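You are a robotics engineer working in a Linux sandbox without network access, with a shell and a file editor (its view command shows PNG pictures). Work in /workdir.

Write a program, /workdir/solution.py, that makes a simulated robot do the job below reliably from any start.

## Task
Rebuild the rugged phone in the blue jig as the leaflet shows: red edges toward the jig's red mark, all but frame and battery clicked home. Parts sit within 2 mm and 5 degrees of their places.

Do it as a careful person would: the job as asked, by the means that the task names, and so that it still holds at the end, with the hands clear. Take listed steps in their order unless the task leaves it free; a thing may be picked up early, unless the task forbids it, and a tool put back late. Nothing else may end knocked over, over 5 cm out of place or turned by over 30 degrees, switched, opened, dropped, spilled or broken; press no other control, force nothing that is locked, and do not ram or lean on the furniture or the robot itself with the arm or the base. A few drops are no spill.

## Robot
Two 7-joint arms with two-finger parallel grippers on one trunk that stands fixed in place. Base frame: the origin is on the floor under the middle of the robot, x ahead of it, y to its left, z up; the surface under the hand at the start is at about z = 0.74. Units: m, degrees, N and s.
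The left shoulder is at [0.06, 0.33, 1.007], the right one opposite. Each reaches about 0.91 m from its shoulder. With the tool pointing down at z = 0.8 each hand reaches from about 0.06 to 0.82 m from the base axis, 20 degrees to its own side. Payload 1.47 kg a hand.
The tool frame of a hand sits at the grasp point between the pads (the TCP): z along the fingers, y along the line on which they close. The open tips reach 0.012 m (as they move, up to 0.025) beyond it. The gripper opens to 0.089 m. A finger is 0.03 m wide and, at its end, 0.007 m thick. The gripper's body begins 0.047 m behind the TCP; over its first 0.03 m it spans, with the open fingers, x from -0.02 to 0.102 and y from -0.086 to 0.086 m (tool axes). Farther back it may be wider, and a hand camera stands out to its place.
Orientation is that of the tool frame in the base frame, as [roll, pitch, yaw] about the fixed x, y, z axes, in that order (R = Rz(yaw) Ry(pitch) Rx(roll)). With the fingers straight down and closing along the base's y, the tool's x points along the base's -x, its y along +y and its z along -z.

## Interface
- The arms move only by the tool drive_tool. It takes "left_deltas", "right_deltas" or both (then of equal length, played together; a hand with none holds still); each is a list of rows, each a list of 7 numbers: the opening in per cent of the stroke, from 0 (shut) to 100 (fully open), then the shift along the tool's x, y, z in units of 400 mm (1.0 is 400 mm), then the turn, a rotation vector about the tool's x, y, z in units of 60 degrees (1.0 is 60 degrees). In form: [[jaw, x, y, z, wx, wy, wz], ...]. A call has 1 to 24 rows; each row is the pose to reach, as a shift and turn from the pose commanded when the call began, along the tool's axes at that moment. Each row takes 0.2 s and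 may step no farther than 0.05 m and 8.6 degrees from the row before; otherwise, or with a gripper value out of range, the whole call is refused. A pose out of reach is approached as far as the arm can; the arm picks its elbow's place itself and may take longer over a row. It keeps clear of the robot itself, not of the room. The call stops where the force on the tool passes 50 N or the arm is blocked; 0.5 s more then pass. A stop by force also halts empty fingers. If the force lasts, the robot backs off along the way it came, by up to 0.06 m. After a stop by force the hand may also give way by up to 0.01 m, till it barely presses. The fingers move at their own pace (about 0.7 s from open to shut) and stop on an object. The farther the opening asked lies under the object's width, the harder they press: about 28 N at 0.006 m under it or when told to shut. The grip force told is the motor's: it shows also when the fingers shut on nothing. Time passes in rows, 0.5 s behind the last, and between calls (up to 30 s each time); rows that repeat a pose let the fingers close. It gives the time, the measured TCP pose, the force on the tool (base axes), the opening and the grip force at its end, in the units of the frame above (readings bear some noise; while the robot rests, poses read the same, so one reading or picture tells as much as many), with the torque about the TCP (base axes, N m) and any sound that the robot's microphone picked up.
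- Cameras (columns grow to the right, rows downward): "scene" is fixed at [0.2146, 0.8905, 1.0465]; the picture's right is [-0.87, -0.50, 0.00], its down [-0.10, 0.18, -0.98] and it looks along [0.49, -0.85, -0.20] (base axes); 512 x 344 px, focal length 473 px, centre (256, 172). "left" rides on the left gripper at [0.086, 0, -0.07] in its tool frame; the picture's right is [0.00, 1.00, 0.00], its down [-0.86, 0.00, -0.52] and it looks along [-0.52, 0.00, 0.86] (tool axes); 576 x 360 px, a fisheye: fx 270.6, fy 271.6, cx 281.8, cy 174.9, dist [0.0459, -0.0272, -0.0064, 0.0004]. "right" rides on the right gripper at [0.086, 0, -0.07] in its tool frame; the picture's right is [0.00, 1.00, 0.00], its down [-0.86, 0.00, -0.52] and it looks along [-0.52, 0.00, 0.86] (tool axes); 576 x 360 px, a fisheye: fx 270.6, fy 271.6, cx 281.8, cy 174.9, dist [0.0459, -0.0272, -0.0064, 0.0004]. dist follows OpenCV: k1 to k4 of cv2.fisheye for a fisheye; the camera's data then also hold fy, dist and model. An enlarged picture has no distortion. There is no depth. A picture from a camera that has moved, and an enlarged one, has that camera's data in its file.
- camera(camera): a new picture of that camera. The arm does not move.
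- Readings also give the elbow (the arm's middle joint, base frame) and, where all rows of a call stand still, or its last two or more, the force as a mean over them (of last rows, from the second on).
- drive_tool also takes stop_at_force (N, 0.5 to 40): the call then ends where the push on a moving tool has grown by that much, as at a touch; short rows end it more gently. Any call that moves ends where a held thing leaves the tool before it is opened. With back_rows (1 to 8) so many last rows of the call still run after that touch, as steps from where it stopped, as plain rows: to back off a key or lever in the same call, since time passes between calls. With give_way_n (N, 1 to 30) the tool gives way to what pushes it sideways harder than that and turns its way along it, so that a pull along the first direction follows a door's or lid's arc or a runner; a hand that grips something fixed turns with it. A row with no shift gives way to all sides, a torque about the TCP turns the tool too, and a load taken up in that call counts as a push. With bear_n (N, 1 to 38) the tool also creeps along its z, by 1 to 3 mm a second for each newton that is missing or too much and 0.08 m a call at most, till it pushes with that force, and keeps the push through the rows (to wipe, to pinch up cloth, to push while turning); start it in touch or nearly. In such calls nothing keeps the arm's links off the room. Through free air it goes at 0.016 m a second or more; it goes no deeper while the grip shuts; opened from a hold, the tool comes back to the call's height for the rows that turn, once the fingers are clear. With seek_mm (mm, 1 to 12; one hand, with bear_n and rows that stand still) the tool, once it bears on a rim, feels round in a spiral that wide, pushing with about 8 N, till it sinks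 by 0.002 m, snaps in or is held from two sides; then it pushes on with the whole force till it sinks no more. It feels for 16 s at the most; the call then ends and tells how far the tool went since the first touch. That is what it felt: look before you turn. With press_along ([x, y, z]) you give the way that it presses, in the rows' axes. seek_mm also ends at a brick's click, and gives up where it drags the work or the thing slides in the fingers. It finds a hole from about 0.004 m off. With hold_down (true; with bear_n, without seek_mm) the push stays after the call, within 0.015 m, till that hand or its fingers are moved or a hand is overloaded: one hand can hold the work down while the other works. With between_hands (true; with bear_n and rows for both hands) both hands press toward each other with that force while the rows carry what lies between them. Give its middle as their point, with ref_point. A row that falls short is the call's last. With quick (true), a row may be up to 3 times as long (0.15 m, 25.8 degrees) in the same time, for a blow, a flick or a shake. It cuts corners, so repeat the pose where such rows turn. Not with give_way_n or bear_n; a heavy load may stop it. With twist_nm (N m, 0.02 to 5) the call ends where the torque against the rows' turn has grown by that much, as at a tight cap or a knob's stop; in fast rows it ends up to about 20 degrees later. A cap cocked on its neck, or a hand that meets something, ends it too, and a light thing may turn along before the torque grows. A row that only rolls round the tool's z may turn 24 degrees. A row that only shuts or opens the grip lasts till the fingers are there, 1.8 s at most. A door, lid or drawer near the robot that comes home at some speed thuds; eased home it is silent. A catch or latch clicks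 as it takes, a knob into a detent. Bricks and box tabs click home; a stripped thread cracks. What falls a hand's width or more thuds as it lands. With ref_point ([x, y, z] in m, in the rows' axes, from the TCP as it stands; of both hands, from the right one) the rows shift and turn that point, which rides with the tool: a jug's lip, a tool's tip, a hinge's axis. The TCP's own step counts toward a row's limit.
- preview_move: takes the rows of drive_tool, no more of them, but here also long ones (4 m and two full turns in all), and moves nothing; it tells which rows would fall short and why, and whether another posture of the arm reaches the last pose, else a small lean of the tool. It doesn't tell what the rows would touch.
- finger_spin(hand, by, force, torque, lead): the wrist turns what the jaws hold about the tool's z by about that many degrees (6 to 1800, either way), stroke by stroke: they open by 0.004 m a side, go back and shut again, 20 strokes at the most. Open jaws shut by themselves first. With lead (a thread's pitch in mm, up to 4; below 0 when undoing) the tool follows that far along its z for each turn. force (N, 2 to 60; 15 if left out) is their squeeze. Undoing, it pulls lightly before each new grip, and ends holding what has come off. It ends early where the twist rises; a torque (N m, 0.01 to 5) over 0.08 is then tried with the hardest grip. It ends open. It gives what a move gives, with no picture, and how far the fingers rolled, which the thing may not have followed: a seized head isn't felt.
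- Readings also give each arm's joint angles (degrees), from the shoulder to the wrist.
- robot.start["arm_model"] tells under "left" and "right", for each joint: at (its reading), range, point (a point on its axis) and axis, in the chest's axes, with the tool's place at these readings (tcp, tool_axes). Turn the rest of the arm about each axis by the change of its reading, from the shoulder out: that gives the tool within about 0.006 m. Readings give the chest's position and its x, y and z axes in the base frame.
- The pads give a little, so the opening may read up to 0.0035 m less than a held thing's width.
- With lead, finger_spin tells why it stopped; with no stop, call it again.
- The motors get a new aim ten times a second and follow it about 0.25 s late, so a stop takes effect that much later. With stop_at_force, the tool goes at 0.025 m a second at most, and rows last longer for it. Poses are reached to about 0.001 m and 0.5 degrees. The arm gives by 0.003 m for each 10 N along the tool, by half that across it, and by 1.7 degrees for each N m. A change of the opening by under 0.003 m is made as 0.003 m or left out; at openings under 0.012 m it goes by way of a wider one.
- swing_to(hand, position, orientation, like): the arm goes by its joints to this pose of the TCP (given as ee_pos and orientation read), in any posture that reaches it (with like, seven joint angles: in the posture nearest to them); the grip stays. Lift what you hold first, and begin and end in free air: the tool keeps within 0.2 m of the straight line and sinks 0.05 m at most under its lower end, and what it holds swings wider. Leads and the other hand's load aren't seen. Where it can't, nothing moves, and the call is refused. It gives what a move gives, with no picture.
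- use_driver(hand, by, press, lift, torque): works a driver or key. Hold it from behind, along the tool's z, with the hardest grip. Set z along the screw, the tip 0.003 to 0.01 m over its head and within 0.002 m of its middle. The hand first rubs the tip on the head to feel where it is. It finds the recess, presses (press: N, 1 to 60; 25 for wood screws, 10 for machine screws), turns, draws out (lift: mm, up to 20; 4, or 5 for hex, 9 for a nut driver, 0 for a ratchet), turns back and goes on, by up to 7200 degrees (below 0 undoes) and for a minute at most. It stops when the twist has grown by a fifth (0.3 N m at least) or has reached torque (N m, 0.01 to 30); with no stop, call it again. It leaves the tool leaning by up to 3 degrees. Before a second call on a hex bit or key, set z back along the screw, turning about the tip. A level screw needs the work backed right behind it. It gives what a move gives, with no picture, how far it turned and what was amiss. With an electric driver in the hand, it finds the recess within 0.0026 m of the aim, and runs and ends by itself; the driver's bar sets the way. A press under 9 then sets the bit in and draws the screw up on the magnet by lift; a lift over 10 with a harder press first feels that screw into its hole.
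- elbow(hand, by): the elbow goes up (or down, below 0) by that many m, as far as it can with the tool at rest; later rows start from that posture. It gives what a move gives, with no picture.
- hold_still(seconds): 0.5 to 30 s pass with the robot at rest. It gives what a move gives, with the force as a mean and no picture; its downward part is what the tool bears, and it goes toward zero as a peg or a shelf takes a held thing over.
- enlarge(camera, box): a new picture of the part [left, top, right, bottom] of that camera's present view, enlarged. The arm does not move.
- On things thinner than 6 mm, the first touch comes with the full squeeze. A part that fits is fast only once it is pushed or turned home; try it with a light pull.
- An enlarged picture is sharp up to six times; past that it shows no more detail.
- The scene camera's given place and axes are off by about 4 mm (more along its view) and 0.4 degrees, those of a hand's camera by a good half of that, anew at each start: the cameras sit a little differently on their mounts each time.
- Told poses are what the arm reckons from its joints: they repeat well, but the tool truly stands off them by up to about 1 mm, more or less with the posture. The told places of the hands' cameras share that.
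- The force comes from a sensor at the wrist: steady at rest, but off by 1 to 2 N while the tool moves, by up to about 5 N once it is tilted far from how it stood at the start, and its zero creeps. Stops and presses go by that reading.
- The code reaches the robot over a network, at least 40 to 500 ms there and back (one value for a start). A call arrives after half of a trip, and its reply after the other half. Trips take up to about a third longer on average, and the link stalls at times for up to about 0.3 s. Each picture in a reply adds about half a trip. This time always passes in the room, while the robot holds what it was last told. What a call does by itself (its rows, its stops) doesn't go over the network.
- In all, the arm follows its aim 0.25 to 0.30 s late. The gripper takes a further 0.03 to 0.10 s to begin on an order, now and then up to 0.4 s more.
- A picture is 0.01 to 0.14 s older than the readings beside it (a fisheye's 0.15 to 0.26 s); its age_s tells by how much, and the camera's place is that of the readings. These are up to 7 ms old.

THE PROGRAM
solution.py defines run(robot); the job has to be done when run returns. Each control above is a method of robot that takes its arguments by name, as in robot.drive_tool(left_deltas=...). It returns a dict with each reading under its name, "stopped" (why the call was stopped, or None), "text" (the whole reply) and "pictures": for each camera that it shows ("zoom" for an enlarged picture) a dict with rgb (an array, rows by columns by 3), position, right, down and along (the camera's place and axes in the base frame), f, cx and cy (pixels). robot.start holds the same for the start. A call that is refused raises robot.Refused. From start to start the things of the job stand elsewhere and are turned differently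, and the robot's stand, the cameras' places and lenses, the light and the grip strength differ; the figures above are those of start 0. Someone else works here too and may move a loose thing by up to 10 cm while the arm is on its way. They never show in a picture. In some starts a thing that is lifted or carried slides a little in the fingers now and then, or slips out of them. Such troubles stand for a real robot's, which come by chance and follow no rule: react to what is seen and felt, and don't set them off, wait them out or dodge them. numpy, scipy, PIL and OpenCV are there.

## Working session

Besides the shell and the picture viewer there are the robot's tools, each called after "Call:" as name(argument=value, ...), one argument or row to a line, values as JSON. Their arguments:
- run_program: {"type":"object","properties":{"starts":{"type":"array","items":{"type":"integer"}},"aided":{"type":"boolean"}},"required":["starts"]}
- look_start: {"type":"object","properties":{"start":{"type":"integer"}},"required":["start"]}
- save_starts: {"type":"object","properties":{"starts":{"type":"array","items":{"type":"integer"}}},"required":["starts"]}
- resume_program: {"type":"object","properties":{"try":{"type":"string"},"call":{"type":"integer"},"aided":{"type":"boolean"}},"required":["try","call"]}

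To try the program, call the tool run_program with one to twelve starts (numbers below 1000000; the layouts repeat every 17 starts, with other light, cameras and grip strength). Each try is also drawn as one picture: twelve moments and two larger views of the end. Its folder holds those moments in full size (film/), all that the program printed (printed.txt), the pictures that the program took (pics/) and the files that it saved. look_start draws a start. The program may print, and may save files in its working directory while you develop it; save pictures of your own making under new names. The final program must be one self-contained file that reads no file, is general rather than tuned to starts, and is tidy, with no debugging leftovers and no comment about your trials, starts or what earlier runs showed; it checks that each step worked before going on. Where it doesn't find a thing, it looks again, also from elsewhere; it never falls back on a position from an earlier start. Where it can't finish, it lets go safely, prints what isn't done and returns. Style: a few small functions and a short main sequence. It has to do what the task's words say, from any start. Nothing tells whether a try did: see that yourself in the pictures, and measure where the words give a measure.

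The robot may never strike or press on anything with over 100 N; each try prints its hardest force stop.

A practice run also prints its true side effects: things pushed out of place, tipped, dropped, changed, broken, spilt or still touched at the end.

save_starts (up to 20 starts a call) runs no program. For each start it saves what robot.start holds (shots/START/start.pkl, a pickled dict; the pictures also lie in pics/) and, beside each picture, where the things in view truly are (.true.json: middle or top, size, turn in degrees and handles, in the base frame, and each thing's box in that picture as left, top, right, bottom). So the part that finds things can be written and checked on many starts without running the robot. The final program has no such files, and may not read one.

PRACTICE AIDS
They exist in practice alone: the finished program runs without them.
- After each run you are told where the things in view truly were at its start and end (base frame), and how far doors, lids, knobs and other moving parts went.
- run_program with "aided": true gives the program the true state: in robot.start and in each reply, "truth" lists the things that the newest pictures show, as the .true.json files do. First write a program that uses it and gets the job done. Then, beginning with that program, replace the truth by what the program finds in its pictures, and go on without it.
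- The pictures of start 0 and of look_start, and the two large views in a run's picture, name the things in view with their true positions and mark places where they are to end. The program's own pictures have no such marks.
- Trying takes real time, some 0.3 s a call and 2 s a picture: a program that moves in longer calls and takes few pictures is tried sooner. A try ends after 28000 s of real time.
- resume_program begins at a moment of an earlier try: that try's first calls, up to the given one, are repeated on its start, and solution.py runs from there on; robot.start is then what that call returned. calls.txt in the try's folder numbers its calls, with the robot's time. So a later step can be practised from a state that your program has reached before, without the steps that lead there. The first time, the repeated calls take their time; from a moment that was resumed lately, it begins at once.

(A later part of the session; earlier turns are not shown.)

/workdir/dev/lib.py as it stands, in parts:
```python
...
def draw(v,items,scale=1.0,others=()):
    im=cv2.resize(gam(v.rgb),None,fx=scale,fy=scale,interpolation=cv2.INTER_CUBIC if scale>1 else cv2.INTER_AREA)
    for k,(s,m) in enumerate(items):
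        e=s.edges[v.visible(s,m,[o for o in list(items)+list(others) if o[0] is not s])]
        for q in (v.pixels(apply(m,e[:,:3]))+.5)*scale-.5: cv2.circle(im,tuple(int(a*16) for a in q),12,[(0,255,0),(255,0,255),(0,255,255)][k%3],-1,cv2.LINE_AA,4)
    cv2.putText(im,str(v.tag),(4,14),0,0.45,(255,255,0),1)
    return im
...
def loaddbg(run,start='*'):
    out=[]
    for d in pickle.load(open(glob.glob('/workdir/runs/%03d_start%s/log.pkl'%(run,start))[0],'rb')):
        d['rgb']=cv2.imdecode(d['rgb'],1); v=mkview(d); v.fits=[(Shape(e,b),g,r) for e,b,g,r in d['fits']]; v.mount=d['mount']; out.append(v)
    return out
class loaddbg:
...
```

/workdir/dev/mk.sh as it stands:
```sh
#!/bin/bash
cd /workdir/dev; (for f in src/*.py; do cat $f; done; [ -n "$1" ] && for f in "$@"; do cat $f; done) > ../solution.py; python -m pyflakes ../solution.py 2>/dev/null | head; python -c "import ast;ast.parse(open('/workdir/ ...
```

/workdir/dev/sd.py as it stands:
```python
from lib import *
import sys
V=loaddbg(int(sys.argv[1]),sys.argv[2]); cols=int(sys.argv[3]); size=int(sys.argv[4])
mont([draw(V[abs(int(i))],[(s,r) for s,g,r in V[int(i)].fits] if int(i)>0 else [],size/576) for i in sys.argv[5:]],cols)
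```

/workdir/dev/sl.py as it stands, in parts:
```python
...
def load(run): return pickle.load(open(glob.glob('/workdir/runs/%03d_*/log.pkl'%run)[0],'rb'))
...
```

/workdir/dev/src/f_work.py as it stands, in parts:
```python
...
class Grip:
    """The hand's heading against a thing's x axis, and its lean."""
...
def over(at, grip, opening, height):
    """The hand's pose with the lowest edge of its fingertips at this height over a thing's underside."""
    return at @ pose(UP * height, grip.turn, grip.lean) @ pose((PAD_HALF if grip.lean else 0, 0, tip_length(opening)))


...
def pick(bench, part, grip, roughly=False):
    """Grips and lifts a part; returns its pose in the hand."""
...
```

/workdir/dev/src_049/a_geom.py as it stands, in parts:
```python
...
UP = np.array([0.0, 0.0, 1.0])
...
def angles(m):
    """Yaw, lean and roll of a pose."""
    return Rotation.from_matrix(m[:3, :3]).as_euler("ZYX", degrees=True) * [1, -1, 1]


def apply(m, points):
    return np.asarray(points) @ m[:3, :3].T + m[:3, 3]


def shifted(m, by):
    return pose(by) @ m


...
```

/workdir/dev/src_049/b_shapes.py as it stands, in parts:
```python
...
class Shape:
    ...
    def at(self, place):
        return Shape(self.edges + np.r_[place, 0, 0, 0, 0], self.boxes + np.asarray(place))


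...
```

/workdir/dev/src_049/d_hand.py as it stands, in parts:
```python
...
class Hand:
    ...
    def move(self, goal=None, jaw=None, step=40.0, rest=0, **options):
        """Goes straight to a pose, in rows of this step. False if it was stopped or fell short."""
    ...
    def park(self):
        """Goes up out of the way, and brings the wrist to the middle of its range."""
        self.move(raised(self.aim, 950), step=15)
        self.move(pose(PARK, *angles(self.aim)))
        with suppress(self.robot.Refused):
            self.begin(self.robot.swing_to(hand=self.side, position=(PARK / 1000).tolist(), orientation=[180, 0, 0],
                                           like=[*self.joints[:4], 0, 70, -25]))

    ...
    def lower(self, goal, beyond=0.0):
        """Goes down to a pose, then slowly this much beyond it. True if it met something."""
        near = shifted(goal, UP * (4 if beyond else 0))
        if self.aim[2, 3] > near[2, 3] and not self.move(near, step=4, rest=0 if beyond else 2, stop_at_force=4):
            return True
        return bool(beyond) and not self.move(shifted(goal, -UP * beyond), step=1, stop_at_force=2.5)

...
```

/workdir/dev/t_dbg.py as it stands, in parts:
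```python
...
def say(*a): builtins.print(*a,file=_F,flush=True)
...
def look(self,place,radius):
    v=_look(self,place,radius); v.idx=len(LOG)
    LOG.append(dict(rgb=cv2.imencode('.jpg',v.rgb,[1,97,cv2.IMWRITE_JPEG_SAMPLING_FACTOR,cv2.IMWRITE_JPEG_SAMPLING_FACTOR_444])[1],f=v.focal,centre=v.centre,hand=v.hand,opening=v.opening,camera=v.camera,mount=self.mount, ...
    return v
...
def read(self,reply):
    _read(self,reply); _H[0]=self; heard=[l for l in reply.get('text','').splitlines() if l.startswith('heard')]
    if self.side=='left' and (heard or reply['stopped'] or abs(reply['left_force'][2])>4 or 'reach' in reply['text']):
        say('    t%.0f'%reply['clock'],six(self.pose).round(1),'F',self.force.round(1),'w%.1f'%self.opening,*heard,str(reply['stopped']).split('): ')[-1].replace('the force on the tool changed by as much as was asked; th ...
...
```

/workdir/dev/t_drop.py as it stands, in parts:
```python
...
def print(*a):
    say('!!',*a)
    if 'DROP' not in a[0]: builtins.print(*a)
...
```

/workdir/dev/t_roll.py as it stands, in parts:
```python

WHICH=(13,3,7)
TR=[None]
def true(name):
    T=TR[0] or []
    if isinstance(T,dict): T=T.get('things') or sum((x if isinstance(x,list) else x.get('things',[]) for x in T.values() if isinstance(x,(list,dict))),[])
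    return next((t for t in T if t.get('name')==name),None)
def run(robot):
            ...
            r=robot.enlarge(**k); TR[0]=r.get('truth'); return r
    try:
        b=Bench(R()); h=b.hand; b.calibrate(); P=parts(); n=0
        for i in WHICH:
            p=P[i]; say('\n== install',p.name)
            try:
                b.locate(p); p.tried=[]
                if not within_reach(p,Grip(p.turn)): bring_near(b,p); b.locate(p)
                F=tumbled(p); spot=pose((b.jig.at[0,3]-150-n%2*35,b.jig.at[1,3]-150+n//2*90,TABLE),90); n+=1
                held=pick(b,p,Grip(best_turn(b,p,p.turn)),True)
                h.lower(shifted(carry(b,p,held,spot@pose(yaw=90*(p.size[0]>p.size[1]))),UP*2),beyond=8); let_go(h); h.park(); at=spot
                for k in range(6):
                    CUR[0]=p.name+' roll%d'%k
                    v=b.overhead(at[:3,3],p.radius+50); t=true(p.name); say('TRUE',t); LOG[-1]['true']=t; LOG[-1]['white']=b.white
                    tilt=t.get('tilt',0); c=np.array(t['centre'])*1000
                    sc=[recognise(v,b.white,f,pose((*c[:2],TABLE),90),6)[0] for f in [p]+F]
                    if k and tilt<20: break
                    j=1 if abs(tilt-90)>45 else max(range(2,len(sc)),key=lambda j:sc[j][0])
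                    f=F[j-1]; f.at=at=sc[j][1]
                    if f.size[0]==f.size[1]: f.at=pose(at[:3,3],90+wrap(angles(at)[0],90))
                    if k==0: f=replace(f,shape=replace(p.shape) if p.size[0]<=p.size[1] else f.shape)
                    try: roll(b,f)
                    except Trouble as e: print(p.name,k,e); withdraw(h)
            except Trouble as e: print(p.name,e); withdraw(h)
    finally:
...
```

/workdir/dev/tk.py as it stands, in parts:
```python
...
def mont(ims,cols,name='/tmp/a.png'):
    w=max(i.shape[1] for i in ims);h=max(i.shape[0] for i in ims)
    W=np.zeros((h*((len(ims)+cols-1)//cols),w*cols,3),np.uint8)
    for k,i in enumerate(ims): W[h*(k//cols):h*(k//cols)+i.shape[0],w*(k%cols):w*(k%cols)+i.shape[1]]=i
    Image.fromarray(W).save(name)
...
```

Call:
run_program(
  starts=[13,3],
  aided=true,
)

```text
start 13: the program crashed; ended at 326 s after 146 calls; force stops 0; side effects: none; picture: runs/050_start13/film.png
truly, at the start (base frame, m): screen frame middle [0.636, 0.182, 0.744], turned -93.0 degrees; thick battery middle [0.616, 0.034, 0.755], turned -89.0 degrees; logic board middle [0.441, 0.03, 0.753], turned -89.0 degrees; charging board middle [0.526, 0.032, 0.753], turned -89.0 degrees; main camera middle [0.491, 0.395, 0.754], turned -83.0 degrees; wide camera middle [0.497, 0.344, 0.754], turned -83.0 degrees; earpiece middle [0.546, 0.403, 0.754], turned -83.0 degrees; large shield middle [0.553, 0.351, 0.753], turned -83.0 degrees; small shield middle [0.602, 0.41, 0.753], turned -83.0 degrees; loudspeaker middle [0.609, 0.358, 0.754], turned -83.0 degrees; vibration motor middle [0.657, 0.417, 0.754], turned -83.0 degrees; back shell middle [0.732, 0.2, 0.747], turned -92.0 degrees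; lens cover middle [0.664, 0.365, 0.753], turned -83.0 degrees; finger sensor middle [0.713, 0.424, 0.753], turned -83.0 degrees; card hatch middle [0.72, 0.372, 0.753], turned -83.0 degrees; microscope head middle [0.564, -0.085, 0.8], turned -90.0 degrees
truly, at the end (base frame, m): 
finger sensor 0 it was not gripped
Traceback (most recent call last):
  File "solution.py", line 1131, in run
    tilt=t.get('tilt',0); c=np.array(t['centre'])*1000
         ^^^^^
AttributeError: 'NoneType' object has no attribute 'get'

start 3: the program ran to its end; ended at 720 s after 318 calls; force stops 0; side effects: none; picture: runs/050_start3/film.png
truly, at the start (base frame, m): screen frame middle [0.628, 0.201, 0.744], turned -92.0 degrees; thick battery middle [0.692, 0.048, 0.755], turned -83.0 degrees; logic board middle [0.518, 0.028, 0.753], turned -83.0 degrees; charging board middle [0.603, 0.038, 0.753], turned -83.0 degrees; main camera middle [0.484, 0.419, 0.754], turned -96.0 degrees; wide camera middle [0.479, 0.367, 0.754], turned -96.0 degrees; earpiece middle [0.54, 0.413, 0.754], turned -96.0 degrees; large shield middle [0.535, 0.362, 0.753], turned -96.0 degrees; small shield middle [0.596, 0.407, 0.753], turned -96.0 degrees; loudspeaker middle [0.59, 0.356, 0.754], turned -96.0 degrees; vibration motor middle [0.652, 0.401, 0.754], turned -96.0 degrees; back shell middle [0.721, 0.193, 0.747], turned -81.0 degrees; lens cover middle [0.646, 0.35, 0.753], turned -96.0 degrees; finger sensor middle [0.707, 0.396, 0.753], turned -96.0 degrees; card hatch middle [0.702, 0.344, 0.753], turned -96.0 degrees; microscope head middle [0.564, -0.085, 0.8], turned -90.0 degrees
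truly, at the end (base frame, m): screen frame middle [0.628, 0.201, 0.744], turned -92.0 degrees; thick battery middle [0.692, 0.048, 0.755], turned -83.0 degrees; logic board middle [0.518, 0.028, 0.753], turned -83.0 degrees; charging board middle [0.603, 0.038, 0.753], turned -83.0 degrees; main camera middle [0.485, 0.419, 0.754], turned -96.0 degrees; wide camera middle [0.338, 0.045, 0.743], turned -96.0 degrees; earpiece middle [0.54, 0.413, 0.754], turned -96.0 degrees; large shield middle [0.535, 0.362, 0.753], turned -96.0 degrees; small shield middle [0.375, 0.133, 0.742], turned 1.0 degrees; loudspeaker middle [0.59, 0.356, 0.754], turned -96.0 degrees; back shell middle [0.721, 0.193, 0.747], turned -81.0 degrees; lens cover middle [0.646, 0.35, 0.753], turned -96.0 degrees; finger sensor middle [0.377, 0.065, 0.742], turned -135.0 degrees; card hatch middle [0.702, 0.344, 0.753], turned -96.0 degrees; eyepiece middle [0.34, -0.274, 0.765], turned -90.0 degrees; eyepiece middle [0.34, -0.334, 0.765], turned -90.0 degrees
```

```bash
cd /workdir/runs; cut -c1-260 050_start13/dbg.txt | tail -32; echo ------; cut -c1-230 050_start3/dbg.txt | grep -v "rec #\|feel_h" | tail -120
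```

```text
  heights {True: np.float64(751.1), False: np.float64(753.200000875724)}
  #24 measure [376.8   60.07 739.15  90.    -0.     0.  ] d [-2.25 -2.79  0.01 -0.  ] 0.72 0.76
    t204 [377.7  75.9 768.2 -89.8  65.    0.1] F [0.5 1.4 2.2] w20.0 touch
!! finger sensor 0 it was not gripped
TRUE {'name': 'finger sensor', 'centre': [0.377, 0.062, 0.742], 'size': [0.013, 0.013, 0.005], 'yaw': -81.0, 'tilt': 0, 'foot_top_z': [0.74, 0.745]}
  rec #25 0.89 [377.  62. 740.  90.]
  rec #25 0.90 [377.  62. 740.  90.]
  rec #25 0.17 [380.  65. 740.  49.]

== install wide camera
  rec all 0.53 [497. 344. 751.  96.]
  rec #26 0.75 [497. 343. 751.  99.]
 pick wide camera t226 J [ -8. -30.   6. 153.   9.  26.  -9.] Grip(turn=180, lean=0.0)
 feel_height wide camera t226 J [ -8. -30.   6. 153.   9.  26.  -9.]
    t239 [497.  343.4 782.  -80.7   0.1  -0.2] F [-0.1  0.2  0.6] w0.0 touch
  z 751.90
  #27 measure [497.91 343.03 751.87  98.31  -0.01   0.  ] d [-0.51 -1.   -0.03 -1.16] 0.49 0.80
  held [   0.23    0.    -24.13 -180.     -0.      0.  ] w10.0
    t264 [339.8  60.7 765.5 -90.   -0.    0. ] F [0.  0.5 0.7] w10.0 touch
TRUE {'name': 'wide camera', 'centre': [0.34, 0.061, 0.743], 'size': [0.01, 0.01, 0.006], 'yaw': -90.0, 'tilt': 0, 'foot_top_z': [0.74, 0.746]}
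  rec #28 0.71 [340.  61. 740.  88.]
  rec #28 0.81 [340.  61. 740.   0.]
  rec #28 0.46 [341.  61. 740.   0.]
 pick wide camera t279 J [  7. -40.  43. 149.   6.  40.  44.] Grip(turn=np.int64(180), lean=65)
 feel_height wide camera t279 J [  7. -40.  43. 149.   6.  40.  44.]
    t292 [339.9  76.4 770.1 -90.5  65.    0.3] F [0.7 1.4 1.7] w0.0 touch
  z 740.05
  #29 measure [341.52  60.33 740.05  89.79   0.     0.  ] d [-1.   -1.85 -0.   -0.21] 0.67 0.93
  held [ -15.82    0.    -25.11 -180.     65.     -0.  ] w10.0
    t309 [341.   39.4 768.4 -90.1 -12.9   0.3] F [-0.3  0.   0.6] w10.0 touch
TRUE None
real 310.49037647247314 cpu 20.280887073
------
  rec all 
  rec all 0.64 [525. 208. 752.  90.]
    t94 [524.  304.6 781.3 -89.8  -0.1   0. ] F [-0.1  0.2  0.1] w0.0 touch
  z 752.20
  heights {True: np.float64(752.1999999999999)}
  fit [524.61 210.85 752.2   90.15   0.     0.  ] 0.90 [ 0.58 -0.42 -0.84 -0.14  0.18 -0.14]

== install finger sensor
  rec all 0.87 [707. 396. 751.  90.]
 pick finger sensor t103 J [-98. -18.  88. 124.  43.  31. -38.] Grip(turn=180, lean=0.0)
    t117 [706.9 396.6 779.5 -90.    0.1   0.1] F [-0.4  0.2  1. ] w0.0 touch
  z 750.90
  #22 measure [707.08 396.37 750.93  90.    -0.    -0.  ] d [-0.13 -0.12  0.03 -0.  ] 0.80 0.97
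  held [  -0.01    0.    -23.88 -180.     -0.      0.  ] w12.8
    t144 [375.2  60.3 765.  -90.   -0.    0.1] F [-0.3  0.1 -0.2] w12.8 touch
TRUE {'name': 'finger sensor', 'centre': [0.376, 0.059, 0.742], 'size': [0.013, 0.013, 0.005], 'yaw': -97.0, 'tilt': 0, 'foot_top_z': [0.74, 0.745]}
 pick finger sensor t160 J [-101.   28.  155.  144.  -48.   53.   83.] Grip(turn=np.int64(180), lean=65)
    t174 [374.7  75.  768.2 -89.8  65.1   0. ] F [ 1.4 -0.9  0. ] w0.0 touch
  z 739.65
    t192 [524.  305.1 781.3 -89.6  -0.    0.1] F [-0.6  0.6  0.6] w0.0 touch
  z 752.20
  heights {True: np.float64(752.1999999999999), False: np.float64(752.2000000027821)}
  #24 measure [374.93  59.98 739.66  90.    -0.01   0.  ] d [-0.01 -0.25  0.01 -0.  ] 0.81 0.76
  held [ -16.19    0.    -25.   -180.     65.     -0.  ] w12.8
    t212 [375.5  38.1 768.4 -89.6 -15.6   0. ] F [-0.6  0.2  0.6] w12.8 touch
TRUE {'name': 'finger sensor', 'centre': [0.377, 0.065, 0.742], 'size': [0.013, 0.013, 0.005], 'yaw': -135.0, 'tilt': 0, 'foot_top_z': [0.74, 0.745]}

== install wide camera
  rec all 0.47 [478. 368. 751.  88.]
 pick wide camera t236 J [ 130.   44. -139.  152.   53.   42.  -45.] Grip(turn=180, lean=0.0)
    t249 [477.7 367.9 781.3 -94.5  -0.1   0. ] F [0.1 0.3 0.4] w0.0 touch
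  z 751.20
  #27 measure [478.41 367.97 751.18  84.53  -0.01  -0.  ] d [-0.01 -0.06 -0.02 -1.04] 0.58 0.81
  held [  -0.12    0.    -24.32 -180.     -0.      0.  ] w10.0
    t274 [339.2  60.1 764.9 -90.2   0.1  -0.2] F [-0.5  0.3  0.3] w10.0 touch
TRUE {'name': 'wide camera', 'centre': [0.339, 0.059, 0.743], 'size': [0.01, 0.01, 0.006], 'yaw': -90.0, 'tilt': 0, 'foot_top_z': [0.74, 0.746]}
 pick wide camera t290 J [ 44. -29.   8. 148. -29.  44.  71.] Grip(turn=np.int64(180), lean=65)
    t304 [338.6  75.5 769.9 -89.3  65.1  -0.6] F [ 1.6 -0.7 -0.4] w0.0 touch
  z 739.85
  #29 measure [338.7   60.29 739.84  89.89  -0.     0.  ] d [-0.03  0.3  -0.01 -0.11] 0.75 0.99
  held [ -15.77    0.    -25.18 -180.     65.     -0.  ] w10.0
    t320 [338.5  39.9 767.7 -90.3 -13.1   0.2] F [-0.1  0.5  0.3] w10.0 touch
TRUE {'name': 'wide camera', 'centre': [0.339, 0.057, 0.745], 'size': [0.01, 0.01, 0.006], 'yaw': -111.0, 'tilt': 90, 'foot_top_z': [0.74, 0.75]}
 pick wide camera t338 J [ 154.   78. -118.  145.   58.   64.    6.] Grip(turn=np.int64(180), lean=65)
    t351 [340.6  73.5 773.8 -95.8  64.6   0.1] F [ 1.3 -0.6  0.1] w0.0 touch
  z 739.75
  #31 measure [338.79  57.57 739.75  86.41   0.01   0.  ] d [-0.07 -0.13  0.    2.1 ] 0.66 0.81
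  held [ -15.54    0.    -26.14 -180.     65.     -0.  ] w10.0
    t367 [337.9  38.6 767.3 -93.5  -9.3   0.3] F [-0.1  0.4  0.4] w10.0 touch
TRUE {'name': 'wide camera', 'centre': [0.339, 0.053, 0.743], 'size': [0.01, 0.01, 0.006], 'yaw': 87.0, 'tilt': 180, 'foot_top_z': [0.74, 0.746]}
 pick wide camera t384 J [ 154.   77. -117.  144.   57.   64.    6.] Grip(turn=np.int64(180), lean=65)
    t397 [340.4  69.4 770.2 -93.5  64.8  -0.3] F [ 1.5 -0.8 -0.1] w0.0 touch
  z 740.15
  #33 measure [338.51  53.93 740.15  86.87  -0.01  -0.  ] d [ 0.26  0.18 -0.    0.39] 0.72 0.98
  held [ -15.69    0.    -25.5  -180.     65.     -0.  ] w10.0
    t414 [338.   33.5 767.9 -93.3 -13.1   0.2] F [-0.1  0.6  0.6] w10.0 touch
TRUE {'name': 'wide camera', 'centre': [0.339, 0.05, 0.745], 'size': [0.01, 0.01, 0.006], 'yaw': 87.0, 'tilt': 90, 'foot_top_z': [0.74, 0.75]}
 pick wide camera t429 J [ 37. -28.  15. 147. -25.  43.  68.] Grip(turn=np.int64(180), lean=65)
    t442 [339.8  66.4 773.8 -95.5  64.8  -0.1] F [ 1.5 -1.   0.4] w0.0 touch
  z 739.75
  #35 measure [338.21  50.16 739.75  84.95   0.01   0.  ] d [-0.15 -0.21 -0.    0.64] 0.70 0.88
  held [ -15.01    0.    -25.53 -180.     65.     -0.  ] w10.0
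    t458 [336.9  31.4 767.3 -94.7  -9.6   0.2] F [-0.1  0.4  0.4] w10.0 touch
TRUE {'name': 'wide camera', 'centre': [0.338, 0.045, 0.743], 'size': [0.01, 0.01, 0.006], 'yaw': -96.0, 'tilt': 0, 'foot_top_z': [0.74, 0.746]}

== install small shield
  rec all 0.52 [595. 408. 751.  84.]
 pick small shield t488 J [ 51. -15. -60. 134. -17.  24.   2.] Grip(turn=180, lean=0.0)
    t502 [595.7 407.4 779.5 -95.3  -0.1   0.1] F [-0.1  0.5  0.6] w0.0 touch
  z 751.20
  #38 measure [595.17 407.83 751.18  84.02   0.01  -0.  ] d [ 0.06 -0.14 -0.02 -0.78] 0.73 1.00
  held [  -0.29    0.    -23.92 -180.     -0.      0.  ] w12.1
    t526 [374.9 150.7 765.   -0.1  -0.1   0. ] F [-0.4  0.4  0.3] w12.1 touch
TRUE {'name': 'small shield', 'centre': [0.375, 0.15, 0.742], 'size': [0.018, 0.012, 0.004], 'yaw': 0.0, 'tilt': 0, 'foot_top_z': [0.74, 0.744]}
 pick small shield t538 J [ 159.   71. -127.  156.   50.   55.   -2.] Grip(turn=np.int64(180), lean=65)
    t552 [373.9 166.3 768.  -88.9  64.9  -0.2] F [ 1.  -0.8 -0.3] w0.0 touch
  z 739.75
  #40 measure [374.63 150.61 739.75  90.14   0.    -0.  ] d [-0.38  0.05 -0.   -0.76] 0.78 0.87
  held [ -16.02    0.    -26.2  -180.     65.     -0.  ] w18.0
    t569 [374.9 129.5 768.2 -89.9 -15.    0. ] F [-0.2  0.5  0.1] w18.0 touch
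TRUE {'name': 'small shield', 'centre': [0.375, 0.148, 0.746], 'size': [0.018, 0.012, 0.004], 'yaw': 0.0, 'tilt': 90, 'foot_top_z': [0.74, 0.752]}
 pick small shield t582 J [ 42. -42.  -3. 158. -31.  44.  59.] Grip(turn=np.int64(180), lean=65)
    t596 [374.6 165.  775.7 -89.7  65.2  -0.3] F [ 0.9 -0.7 -0.1] w0.0 touch
  z 739.65
  #42 measure [374.12 148.53 739.65  90.43   0.05  -0.  ] d [-0.46  0.22 -0.    0.41] 0.87 1.00
  held [ -16.01    0.    -25.32 -180.     65.     -0.  ] w18.0
    t612 [374.9 129.7 767.2 -89.6  -7.8  -0.2] F [-0.8  0.7  1. ] w18.0 touch
TRUE {'name': 'small shield', 'centre': [0.375, 0.142, 0.742], 'size': [0.018, 0.012, 0.004], 'yaw': 0.0, 'tilt': 180, 'foot_top_z': [0.74, 0.744]}
 pick small shield t631 J [ 152.   79. -125.  154.   58.   63.   -8.] Grip(turn=np.int64(180), lean=65)
    t645 [374.3 157.5 767.9 -89.3  65.    0.3] F [ 0.7 -0.2  0. ] w0.0 touch
  z 739.65
  #44 measure [374.66 142.34 739.65  90.3    0.    -0.  ] d [ 0.01  0.01 -0.   -0.59] 0.76 0.86
  held [ -15.88    0.    -25.23 -180.     65.     -0.  ] w18.0
    t660 [375.4 120.6 768.2 -89.6 -14.6   0.2] F [-0.1  0.6  0.5] w18.0 touch
TRUE {'name': 'small shield', 'centre': [0.376, 0.139, 0.746], 'size': [0.018, 0.012, 0.004], 'yaw': 1.0, 'tilt': 90, 'foot_top_z': [0.74, 0.752]}
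 pick small shield t676 J [ 160.   69. -126.  155.   49.   54.   -1.] Grip(turn=np.int64(180), lean=65)
    t690 [374.  155.  775.8 -89.9  64.8  -0.1] F [0.9 0.2 0.3] w0.0 touch
  z 739.75
  #46 measure [374.93 139.34 739.75  90.85   0.05   0.  ] d [ 0.34 -0.25 -0.    0.83] 0.84 1.00
  held [ -15.28    0.    -26.38 -180.     65.     -0.  ] w18.0
    t706 [375.2 120.2 767.1 -89.1  -7.8  -0.2] F [-0.6  0.9  1. ] w18.0 touch
TRUE {'name': 'small shield', 'centre': [0.375, 0.133, 0.742], 'size': [0.018, 0.012, 0.004], 'yaw': 1.0, 'tilt': 0, 'foot_top_z': [0.74, 0.744]}
real 672.1532068252563 cpu 34.719769652
```

View /workdir/runs/050_start13/film.png

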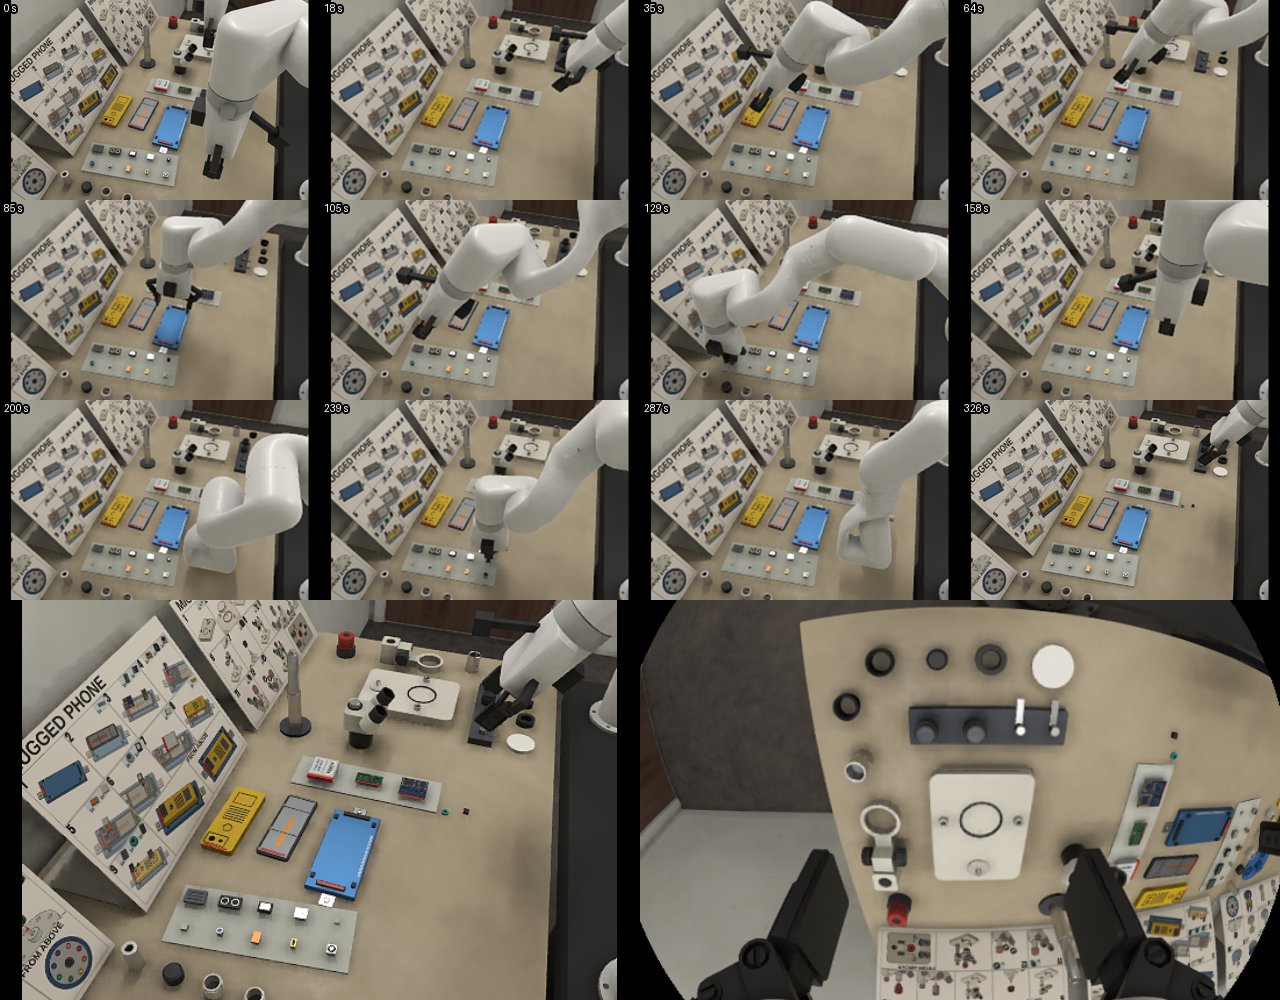

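```bash
cd /workdir/dev; python - <<'E'
s=open('t_roll.py').read()
s=s.replace("WHICH=(13,3,7)","""WHICH=(13,8)
def roll(bench, form):
    hand, turn = bench.hand, 180 * (angles(form.at)[0] > 0)
    def peek(tag):
        CUR[0]=tag; hand.look(apply(hand.pose,(-15,0,-25)),30); say('   peek',tag,true(form.name))
    pick(bench, form, Grip(turn, 65), roughly=True); peek('lifted')
    end = over(form.at, Grip(turn, -4 - 0.9 * form.size[0]), form.size[1], form.size[0] / 2 + 2)
    hand.move(shifted(end, UP * 8), rest=2); peek('turned')
    hand.lower(end, beyond=6); peek('down')
    hand.move(jaw=max(hand.opening, hand.jaw) + 4.5, rest=3); peek('open')
    hand.move(shifted(hand.aim, UP * 25), step=5, rest=2); peek('risen')
    hand.park()
""")
s=s.replace("tilt=t.get('tilt',0); c=np.array(t['centre'])*1000","t=t or LAST; LAST=t; tilt=t.get('tilt',0); c=np.array(t['centre'])*1000")
s=s.replace("if k and tilt<20: break","if k>1 and tilt<20: break")
s=s.replace("b.jig.at[1,3]-150+n//2*90","b.jig.at[1,3]-30+n//2*90").replace("-150-n%2*35","-135-n%2*45")
open('t_roll.py','w').write(s)
E
./mk.sh t_dbg.py t_roll.py; python sd.py 50 13 3 400 23 24 -25
```

```text
(no output)
```

Call:
run_program(
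  starts=[13,3,7],
  aided=true,
)

```text
start 13: the program ran to its end; ended at 475 s after 242 calls; force stops 0; side effects: none; picture: runs/051_start13/film.png
truly, at the start (base frame, m): screen frame middle [0.636, 0.182, 0.744], turned -93.0 degrees; thick battery middle [0.616, 0.034, 0.755], turned -89.0 degrees; logic board middle [0.441, 0.03, 0.753], turned -89.0 degrees; charging board middle [0.526, 0.032, 0.753], turned -89.0 degrees; main camera middle [0.491, 0.395, 0.754], turned -83.0 degrees; wide camera middle [0.497, 0.344, 0.754], turned -83.0 degrees; earpiece middle [0.546, 0.403, 0.754], turned -83.0 degrees; large shield middle [0.553, 0.351, 0.753], turned -83.0 degrees; small shield middle [0.602, 0.41, 0.753], turned -83.0 degrees; loudspeaker middle [0.609, 0.358, 0.754], turned -83.0 degrees; vibration motor middle [0.657, 0.417, 0.754], turned -83.0 degrees; back shell middle [0.732, 0.2, 0.747], turned -92.0 degrees; lens cover middle [0.664, 0.365, 0.753], turned -83.0 degrees; finger sensor middle [0.713, 0.424, 0.753], turned -83.0 degrees; card hatch middle [0.72, 0.372, 0.753], turned -83.0 degrees; microscope head middle [0.564, -0.085, 0.8], turned -90.0 degrees
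truly, at the end (base frame, m): 
vibration motor 1 it does not lie loose where it was seen

start 3: the program ran to its end; ended at 639 s after 326 calls; force stops 0; side effects: none; picture: runs/051_start3/film.png
truly, at the start (base frame, m): screen frame middle [0.628, 0.201, 0.744], turned -92.0 degrees; thick battery middle [0.692, 0.048, 0.755], turned -83.0 degrees; logic board middle [0.518, 0.028, 0.753], turned -83.0 degrees; charging board middle [0.603, 0.038, 0.753], turned -83.0 degrees; main camera middle [0.484, 0.419, 0.754], turned -96.0 degrees; wide camera middle [0.479, 0.367, 0.754], turned -96.0 degrees; earpiece middle [0.54, 0.413, 0.754], turned -96.0 degrees; large shield middle [0.535, 0.362, 0.753], turned -96.0 degrees; small shield middle [0.596, 0.407, 0.753], turned -96.0 degrees; loudspeaker middle [0.59, 0.356, 0.754], turned -96.0 degrees; vibration motor middle [0.652, 0.401, 0.754], turned -96.0 degrees; back shell middle [0.721, 0.193, 0.747], turned -81.0 degrees; lens cover middle [0.646, 0.35, 0.753], turned -96.0 degrees; finger sensor middle [0.707, 0.396, 0.753], turned -96.0 degrees; card hatch middle [0.702, 0.344, 0.753], turned -96.0 degrees; microscope head middle [0.564, -0.085, 0.8], turned -90.0 degrees
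truly, at the end (base frame, m): screen frame middle [0.628, 0.201, 0.744], turned -92.0 degrees; thick battery middle [0.692, 0.048, 0.755], turned -83.0 degrees; logic board middle [0.518, 0.028, 0.753], turned -83.0 degrees; charging board middle [0.603, 0.038, 0.753], turned -83.0 degrees; main camera middle [0.485, 0.419, 0.754], turned -96.0 degrees; wide camera middle [0.479, 0.367, 0.754], turned -96.0 degrees; earpiece middle [0.54, 0.413, 0.754], turned -96.0 degrees; large shield middle [0.535, 0.362, 0.753], turned -96.0 degrees; small shield middle [0.596, 0.407, 0.753], turned -96.0 degrees; loudspeaker middle [0.59, 0.356, 0.754], turned -96.0 degrees; vibration motor middle [0.344, 0.163, 0.743], turned -67.0 degrees; back shell middle [0.721, 0.193, 0.747], turned -81.0 degrees; lens cover middle [0.646, 0.35, 0.753], turned -96.0 degrees; finger sensor middle [0.404, 0.079, 0.742], turned -122.0 degrees; card hatch middle [0.702, 0.344, 0.753], turned -96.0 degrees; eyepiece middle [0.34, -0.274, 0.765], turned -90.0 degrees
finger sensor 2 it was not gripped

start 7: the program ran to its end; ended at 278 s after 136 calls; force stops 0; side effects: none; picture: runs/051_start7/film.png
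truly, at the start (base frame, m): screen frame middle [0.646, 0.206, 0.744], turned 87.0 degrees; thick battery middle [0.709, 0.039, 0.755], turned -91.0 degrees; logic board middle [0.534, 0.041, 0.753], turned -91.0 degrees; charging board middle [0.619, 0.04, 0.753], turned -91.0 degrees; main camera middle [0.502, 0.411, 0.754], turned -91.0 degrees; wide camera middle [0.501, 0.359, 0.754], turned -91.0 degrees; earpiece middle [0.558, 0.41, 0.754], turned -91.0 degrees; large shield middle [0.557, 0.358, 0.753], turned -91.0 degrees; small shield middle [0.614, 0.409, 0.753], turned -91.0 degrees; loudspeaker middle [0.613, 0.357, 0.754], turned -91.0 degrees; vibration motor middle [0.67, 0.407, 0.754], turned -91.0 degrees; back shell middle [0.728, 0.213, 0.747], turned -91.0 degrees; lens cover middle [0.669, 0.356, 0.753], turned -91.0 degrees; finger sensor middle [0.726, 0.406, 0.753], turned -91.0 degrees; card hatch middle [0.725, 0.354, 0.753], turned -91.0 degrees; microscope head middle [0.564, -0.085, 0.8], turned -90.0 degrees
truly, at the end (base frame, m): screen frame middle [0.646, 0.206, 0.744], turned 87.0 degrees; thick battery middle [0.709, 0.039, 0.755], turned -91.0 degrees; logic board middle [0.534, 0.041, 0.753], turned -91.0 degrees; charging board middle [0.619, 0.04, 0.753], turned -91.0 degrees; main camera middle [0.502, 0.411, 0.754], turned -91.0 degrees; wide camera middle [0.501, 0.359, 0.754], turned -91.0 degrees; earpiece middle [0.558, 0.41, 0.754], turned -91.0 degrees; large shield middle [0.557, 0.358, 0.753], turned -91.0 degrees; small shield middle [0.614, 0.409, 0.753], turned -91.0 degrees; loudspeaker middle [0.613, 0.357, 0.754], turned -91.0 degrees; vibration motor middle [0.346, 0.18, 0.743], turned -92.0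 degrees; back shell middle [0.728, 0.213, 0.747], turned -91.0 degrees; lens cover middle [0.669, 0.356, 0.753], turned -91.0 degrees; finger sensor middle [0.39, 0.18, 0.742], turned -91.0 degrees; card hatch middle [0.725, 0.354, 0.753], turned -91.0 degrees; eyepiece middle [0.34, -0.274, 0.765], turned -90.0 degrees
finger sensor 0 the hand was stopped on its way
finger sensor 1 the hand was stopped on its way
vibration motor 0 the hand was stopped on its way
vibration motor 1 the hand was stopped on its way
```

```bash
cd /workdir/runs; for s in 13 3 7; do echo "---- $s"; grep -v "rec #\|feel_h\|  z 7\|held\|rec all" 051_start$s/dbg.txt | sed "s/{'name': '[a-z ]*', //; s/'size': [^]]*\], //; s/, 'foot.*//; s/'//g; s/Grip(turn=np.int64//" | cut -c1-190 | sed -n '4,200p' | grep -v "peek lifted\|peek turned\|measure" | head -60; done
```

```text
---- 13

== install finger sensor
 pick finger sensor t106 J [-105.  -19.   90.  122.   46.   34.  -44.] Grip(turn=180, lean=0.0)
    t120 [712.3 423.8 777.8 -90.2  -0.1   0.1] F [-0.1  0.2  0.6] w0.0 touch
    t146 [389.3 181.8 764.3 -90.2  -0.1  -0.1] F [0.1 0.4 0.7] w12.8 touch
TRUE centre: [0.39, 0.181, 0.742], yaw: -82.0, tilt: 0
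 pick finger sensor t160 J [-14. -60.  44. 158.  38.  45.   1.] (180), lean=65)
    t174 [391.2 195.2 768.5 -89.6  64.8  -0.3] F [0.7 1.1 1.3] w0.0 touch
    t190 [389.6 156.8 766.9 -90.2 -15.8   0. ] F [-0.4 -0.4  0.3] w12.8 touch
   peek down centre: [0.392, 0.176, 0.75], yaw: -50.0, tilt: 80
   peek open centre: [0.392, 0.175, 0.747], yaw: 0.0, tilt: 90
   peek risen centre: [0.392, 0.175, 0.747], yaw: 0.0, tilt: 90
TRUE centre: [0.392, 0.175, 0.747], yaw: 0.0, tilt: 90
 pick finger sensor t205 J [ 159.   65. -131.  158.   47.   50.   -5.] (180), lean=65)
    t218 [391.7 189.  776.2 -92.4  65.1   0.5] F [0.5 1.4 1.6] w0.0 touch
    t236 [394.  154.3 765.7 -85.2  -7.9  -0. ] F [-0.3 -0.1  0.6] w13.2 touch
   peek down centre: [0.395, 0.166, 0.747], yaw: 95.0, tilt: 163
   peek open centre: [0.395, 0.166, 0.742], yaw: 93.0, tilt: 180
   peek risen centre: [0.395, 0.166, 0.742], yaw: 93.0, tilt: 180
TRUE centre: [0.395, 0.166, 0.742], yaw: 93.0, tilt: 180
 pick finger sensor t250 J [ 158.   66. -129.  156.   48.   51.   -5.] (180), lean=65)
    t264 [394.7 180.5 767.9 -90.1  64.9   0.3] F [0.4 1.3 1.5] w0.0 touch
    t280 [395.2 143.6 767.  -89.9 -15.8   0.2] F [-0.2 -0.2  0.4] w12.8 touch
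   peek down centre: [0.397, 0.162, 0.749], yaw: 109.0, tilt: 100
   peek open centre: [0.397, 0.161, 0.747], yaw: 178.0, tilt: 90
   peek risen centre: [0.397, 0.161, 0.747], yaw: 178.0, tilt: 90
TRUE centre: [0.397, 0.161, 0.747], yaw: 178.0, tilt: 90
 pick finger sensor t296 J [ 158.   64. -129.  156.   48.   50.   -4.] (180), lean=65)
    t310 [397.1 174.1 776.2 -91.7  65.1  -0.3] F [0.4 1.6 1.9] w0.0 touch
    t327 [396.9 139.4 765.9 -92.5  -7.8   0.2] F [0.  0.1 0.4] w12.8 touch
   peek down centre: [0.399, 0.151, 0.748], yaw: -93.0, tilt: 17
   peek open centre: [0.399, 0.151, 0.742], yaw: -93.0, tilt: 0
   peek risen centre: [0.399, 0.151, 0.742], yaw: -93.0, tilt: 0
TRUE centre: [0.399, 0.151, 0.742], yaw: -93.0, tilt: 0

== install vibration motor
 pick vibration motor t347 J [ 108.   -0. -117.  125.   11.   25.  -18.] Grip(turn=180, lean=0.0)
    t361 [656.7 416.3 778.3 -90.1  -0.2  -0.3] F [0.  0.5 1.2] w0.0 touch
    t386 [345.1 180.3 764.7 -90.   -0.2  -0.2] F [-0.1  0.4  0.9] w10.0 touch
TRUE centre: [0.346, 0.181, 0.743], yaw: -82.0, tilt: 0
 pick vibration motor t399 J [ 33. -51.   4. 163. -21.  44.  48.] (180), lean=65)
    t413 [350.1 195.2 770.  -89.9  65.3   0.1] F [0.7 1.5 1.9] w0.0 touch
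    t431 [347.1 157.4 766.7 -89.8 -12.6  -0.2] F [-0.1  0.1  0.3] w10.0 touch
   peek down centre: [0.349, 0.175, 0.749], yaw: -58.0, tilt: 78
   peek open None
   peek risen None
TRUE None
 pick vibration motor t446 J [ 41. -51.  -4. 163. -30.  47.  54.] (180), lean=65)
    t461 [342.9 192.1 764.8 -89.6  65.   -0.5] F [0.4 1.4 1.6] w0.0 touch
!! vibration motor 1 it does not lie loose where it was seen
TRUE None
real 412.83998680114746 cpu 20.855245024
---- 3

== install finger sensor
 pick finger sensor t104 J [-98. -19.  87. 124.  44.  32. -39.] Grip(turn=180, lean=0.0)
    t118 [707.3 395.9 779.6 -89.9   0.1   0.2] F [-0.1  0.1  0.7] w0.0 touch
    t143 [390.6 180.5 765.1 -89.9  -0.1  -0.1] F [-0.2  0.4  0.1] w12.8 touch
TRUE centre: [0.391, 0.18, 0.742], yaw: -97.0, tilt: 0
 pick finger sensor t158 J [-15. -60.  45. 159.  38.  45.   1.] (180), lean=65)
    t172 [390.7 194.4 768.4 -89.9  65.    0. ] F [ 1.2 -0.9  0.1] w0.0 touch
    t188 [390.9 158.7 768.4 -89.9 -15.5   0.2] F [-0.3  0.3  0.6] w12.8 touch
   peek down centre: [0.391, 0.178, 0.748], yaw: -124.0, tilt: 80
   peek open centre: [0.393, 0.177, 0.746], yaw: 176.0, tilt: 90
   peek risen centre: [0.393, 0.177, 0.746], yaw: 176.0, tilt: 90
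TRUE centre: [0.393, 0.177, 0.746], yaw: 176.0, tilt: 90
 pick finger sensor t203 J [ 158.   66. -130.  158.   48.   51.   -6.] (180), lean=65)
    t216 [392.6 193.  776.7 -92.3  64.7   0.1] F [ 1.1 -0.8  0.1] w0.0 touch
    t232 [390.2 158.6 767.1 -99.   -8.2  -0.1] F [-0.1  0.4  0.3] w12.8 touch
   peek down centre: [0.392, 0.171, 0.745], yaw: 110.0, tilt: 163
   peek open centre: [0.392, 0.171, 0.742], yaw: 108.0, tilt: 180
   peek risen centre: [0.392, 0.171, 0.742], yaw: 108.0, tilt: 180
TRUE centre: [0.392, 0.171, 0.742], yaw: 108.0, tilt: 180
 pick finger sensor t248 J [ 158.   64. -130.  156.   47.   50.   -5.] (180), lean=65)
    t262 [391.1 187.5 768.3 -89.7  65.1  -0.3] F [ 1.2 -0.4  0.1] w0.0 touch
!! finger sensor 2 it was not gripped
TRUE centre: [0.404, 0.09, 0.742], yaw: 120.0, tilt: 180
 pick finger sensor t281 J [ 146.   80. -126.  155.   61.   65.  -15.] (180), lean=65)
    t296 [397.6  98.8 767.7 -90.4  65.1   0.1] F [ 1.  -0.9  0.4] w0.0 touch
    t312 [525.  304.3 781.3 -90.    0.2  -0.2] F [0.2 0.7 0.5] w0.0 touch
  heights {True: np.float64(752.1999999999999), False: np.float64(752.2000002208647)}
    t333 [403.7  68.6 768.3 -89.9 -15.6   0.3] F [-0.2  0.6  0.5] w12.8 touch
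   peek down centre: [0.404, 0.088, 0.748], yaw: 165.0, tilt: 99
   peek open centre: [0.405, 0.086, 0.747], yaw: 179.0, tilt: 90
   peek risen centre: [0.405, 0.086, 0.747], yaw: 179.0, tilt: 90
TRUE centre: [0.405, 0.086, 0.747], yaw: 179.0, tilt: 90
 pick finger sensor t350 J [ 148.   72. -117.  144.   58.   59.   -0.] (180), lean=65)
    t363 [405.4 102.9 776.7 -91.3  65.   -0.8] F [ 1.  -0.5  0. ] w0.0 touch
    t380 [403.   68.5 767.1 -97.6  -8.1   0.1] F [-0.2  0.2  0.8] w13.3 touch
   peek down centre: [0.405, 0.081, 0.745], yaw: -125.0, tilt: 18
   peek open centre: [0.404, 0.079, 0.742], yaw: -122.0, tilt: 0
   peek risen centre: [0.404, 0.079, 0.742], yaw: -122.0, tilt: 0
TRUE centre: [0.404, 0.079, 0.742], yaw: -122.0, tilt: 0

== install vibration motor
 pick vibration motor t400 J [ 79.  23. -92. 123.  50.  35. -43.] Grip(turn=180, lean=0.0)
    t413 [650.8 401.6 780.7 -89.9   0.4  -0.3] F [-0.3  0.2  1. ] w0.0 touch
    t439 [345.  179.6 765.2 -89.9   0.1  -0.1] F [0.1 0.3 0.5] w10.0 touch
TRUE centre: [0.345, 0.18, 0.743], yaw: -97.0, tilt: 0
 pick vibration motor t453 J [ 32. -51.   4. 163. -20.  44.  47.] (180), lean=65)
    t468 [348.2 195.1 769.4 -89.6  64.7  -0.7] F [ 1.8 -0.6  0. ] w0.0 touch
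    t484 [344.3 159.3 767.7 -90.  -13.1  -0. ] F [0.  0.7 0.4] w9.5 touch
   peek down centre: [0.344, 0.178, 0.746], yaw: -116.0, tilt: 78
   peek open centre: [0.342, 0.176, 0.745], yaw: 2.0, tilt: 90
   peek risen centre: [0.342, 0.176, 0.745], yaw: 2.0, tilt: 90
TRUE centre: [0.342, 0.176, 0.745], yaw: 2.0, tilt: 90
 pick vibration motor t500 J [ 42. -51.  -5. 162. -30.  47.  55.] (180), lean=65)
    t514 [342.7 192.4 773.8 -85.1  65.1  -0.5] F [ 1.6 -0.8  0. ] w0.0 touch
    t531 [343.1 158.1 767.  -85.5  -8.3   0.3] F [-0.2  0.7  0.6] w10.0 touch
   peek down centre: [0.342, 0.172, 0.745], yaw: 66.0, tilt: 163
   peek open centre: [0.343, 0.171, 0.743], yaw: 72.0, tilt: 180
   peek risen centre: [0.343, 0.171, 0.743], yaw: 72.0, tilt: 180
TRUE centre: [0.343, 0.171, 0.743], yaw: 72.0, tilt: 180
---- 7

== install finger sensor
 pick finger sensor t103 J [-99. -17.  88. 124.  42.  31. -39.] Grip(turn=180, lean=0.0)
    t117 [726.1 408.8 779.6 -90.   -0.1   0.2] F [-0.1 -0.2  0.8] w0.0 touch
    t144 [390.4 180.4 765.3 -90.   -0.   -0.1] F [-0.2  0.1  0. ] w12.8 touch
TRUE centre: [0.39, 0.18, 0.742], yaw: -91.0, tilt: 0
 pick finger sensor t159 J [-126.   46.  161.  157.  -44.   49.   62.] (180), lean=65)
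    t163 [384.4 185.6 929.1 -32.5  43.2   0.3] F [-0.1 -0.2 -0.3] w0.0 None
!! finger sensor 0 the hand was stopped on its way
TRUE centre: [0.39, 0.18, 0.742], yaw: -91.0, tilt: 0
 pick finger sensor t170 J [-126.   46.  161.  158.  -45.   49.   63.] (180), lean=65)
    t174 [383.3 186.  927.8 -31.9  43.2  -0.1] F [-0.3  0.3 -0.4] w0.0 None
!! finger sensor 1 the hand was stopped on its way
TRUE centre: [0.39, 0.18, 0.742], yaw: -91.0, tilt: 0

== install vibration motor
 pick vibration motor t187 J [-97.  26.  92. 124. -43.  31.  20.] Grip(turn=180, lean=0.0)
    t200 [670.3 408.6 781.  -90.   -0.1   0.2] F [-0.3  0.1  0.3] w0.0 touch
    t214 [526.  305.2 781.6 -90.   -0.1   0.2] F [-0.2  0.2  0.2] w0.0 touch
  heights {True: np.float64(752.1), False: np.float64(752.5000004066961)}
    t243 [345.6 180.7 765.3 -90.   -0.1   0.2] F [-0.1 -0.4 -0.1] w9.9 touch
TRUE centre: [0.346, 0.18, 0.743], yaw: -92.0, tilt: 0
 pick vibration motor t257 J [-122.   53.  162.  161.  -45.   55.   65.] (180), lean=65)
    t260 [348.9 184.3 947.3 -22.4  39.6   0.1] F [ 0.2 -0.3 -0.2] w0.0 None
!! vibration motor 0 the hand was stopped on its way
TRUE centre: [0.346, 0.18, 0.743], yaw: -92.0, tilt: 0
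 pick vibration motor t267 J [-120.   53.  160.  160.  -46.   56.   67.] (180), lean=65)
    t270 [350.  184.2 944.7 -23.2  39.7  -0. ] F [ 0.2 -0.1 -0.1] w0.0 None
!! vibration motor 1 the hand was stopped on its way
TRUE centre: [0.346, 0.18, 0.743], yaw: -92.0, tilt: 0
real 230.57973265647888 cpu 19.601317632
```

```bash
cd /workdir/dev; python - <<'E'
import pickle
s=pickle.load(open('/workdir/shots/0/start.pkl','rb'))
print(s['arm_model']['left'])
E
python - <<'E'
from lib import *
V=loaddbg(51,13); print([(i,V.L[i]['tag']) for i in range(len(V))][50:])
mont([draw(V[i],[],300/576) for i in list(range(len(V)-9,len(V)))+[25,26,27,28,29,30]],5)
E
```

```text
{'at': [-59.69, -38.86, 41.88, 128.67, 24.97, 83.01, 151.95], 'range': [[-175.0, 175.0], [-116.0, 118.0], [-175.0, 175.0], [-3.0, 181.0], [-175.0, 175.0], [-95.0, 178.0], [-175.0, 175.0]], 'point': [[0.06, 0.33, 0.0], [0.06, 0.33, 0.0], [-0.0328, 0.1713, 0.2281], [0.0128, 0.1799, 0.2527], [0.3359, 0.3147, 0.2807], [0.3359, 0.3147, 0.2807], [0.403, 0.3504, 0.1837]], 'axis': [[0.0, 0.0, -1.0], [-0.8633, 0.5046, 0.0], [0.3166, 0.5417, -0.7786], [-0.3805, 0.8245, 0.4189], [-0.8762, -0.4662, 0.1218], [-0.4698, 0.8828, -0.0001], [0.0, 0.0002, 1.0]], 'slides': [False, False, False, False, False, False, False], 'tcp': [0.403, 0.3504, 0.0339], 'tool_axes': [[-1.0, 0.0006, 0.0], [0.0006, 1.0, -0.0002], [0.0, -0.0002, -1.0]]}
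[(50, '50 risen'), (51, '51 finger sensor roll4'), (52, '52 finger sensor roll4'), (53, '53 motor feel_height'), (54, '54 vibration motor roll0'), (55, '55 motor feel_height'), (56, '56 lifted'), (57, '57 turned'), (58, '58 down'), (59, '59 open'), (60, '60 risen'), (61, '61 vibration motor roll1'), (62, '62 motor feel_height'), (63, '63 vibration motor roll2')]
```

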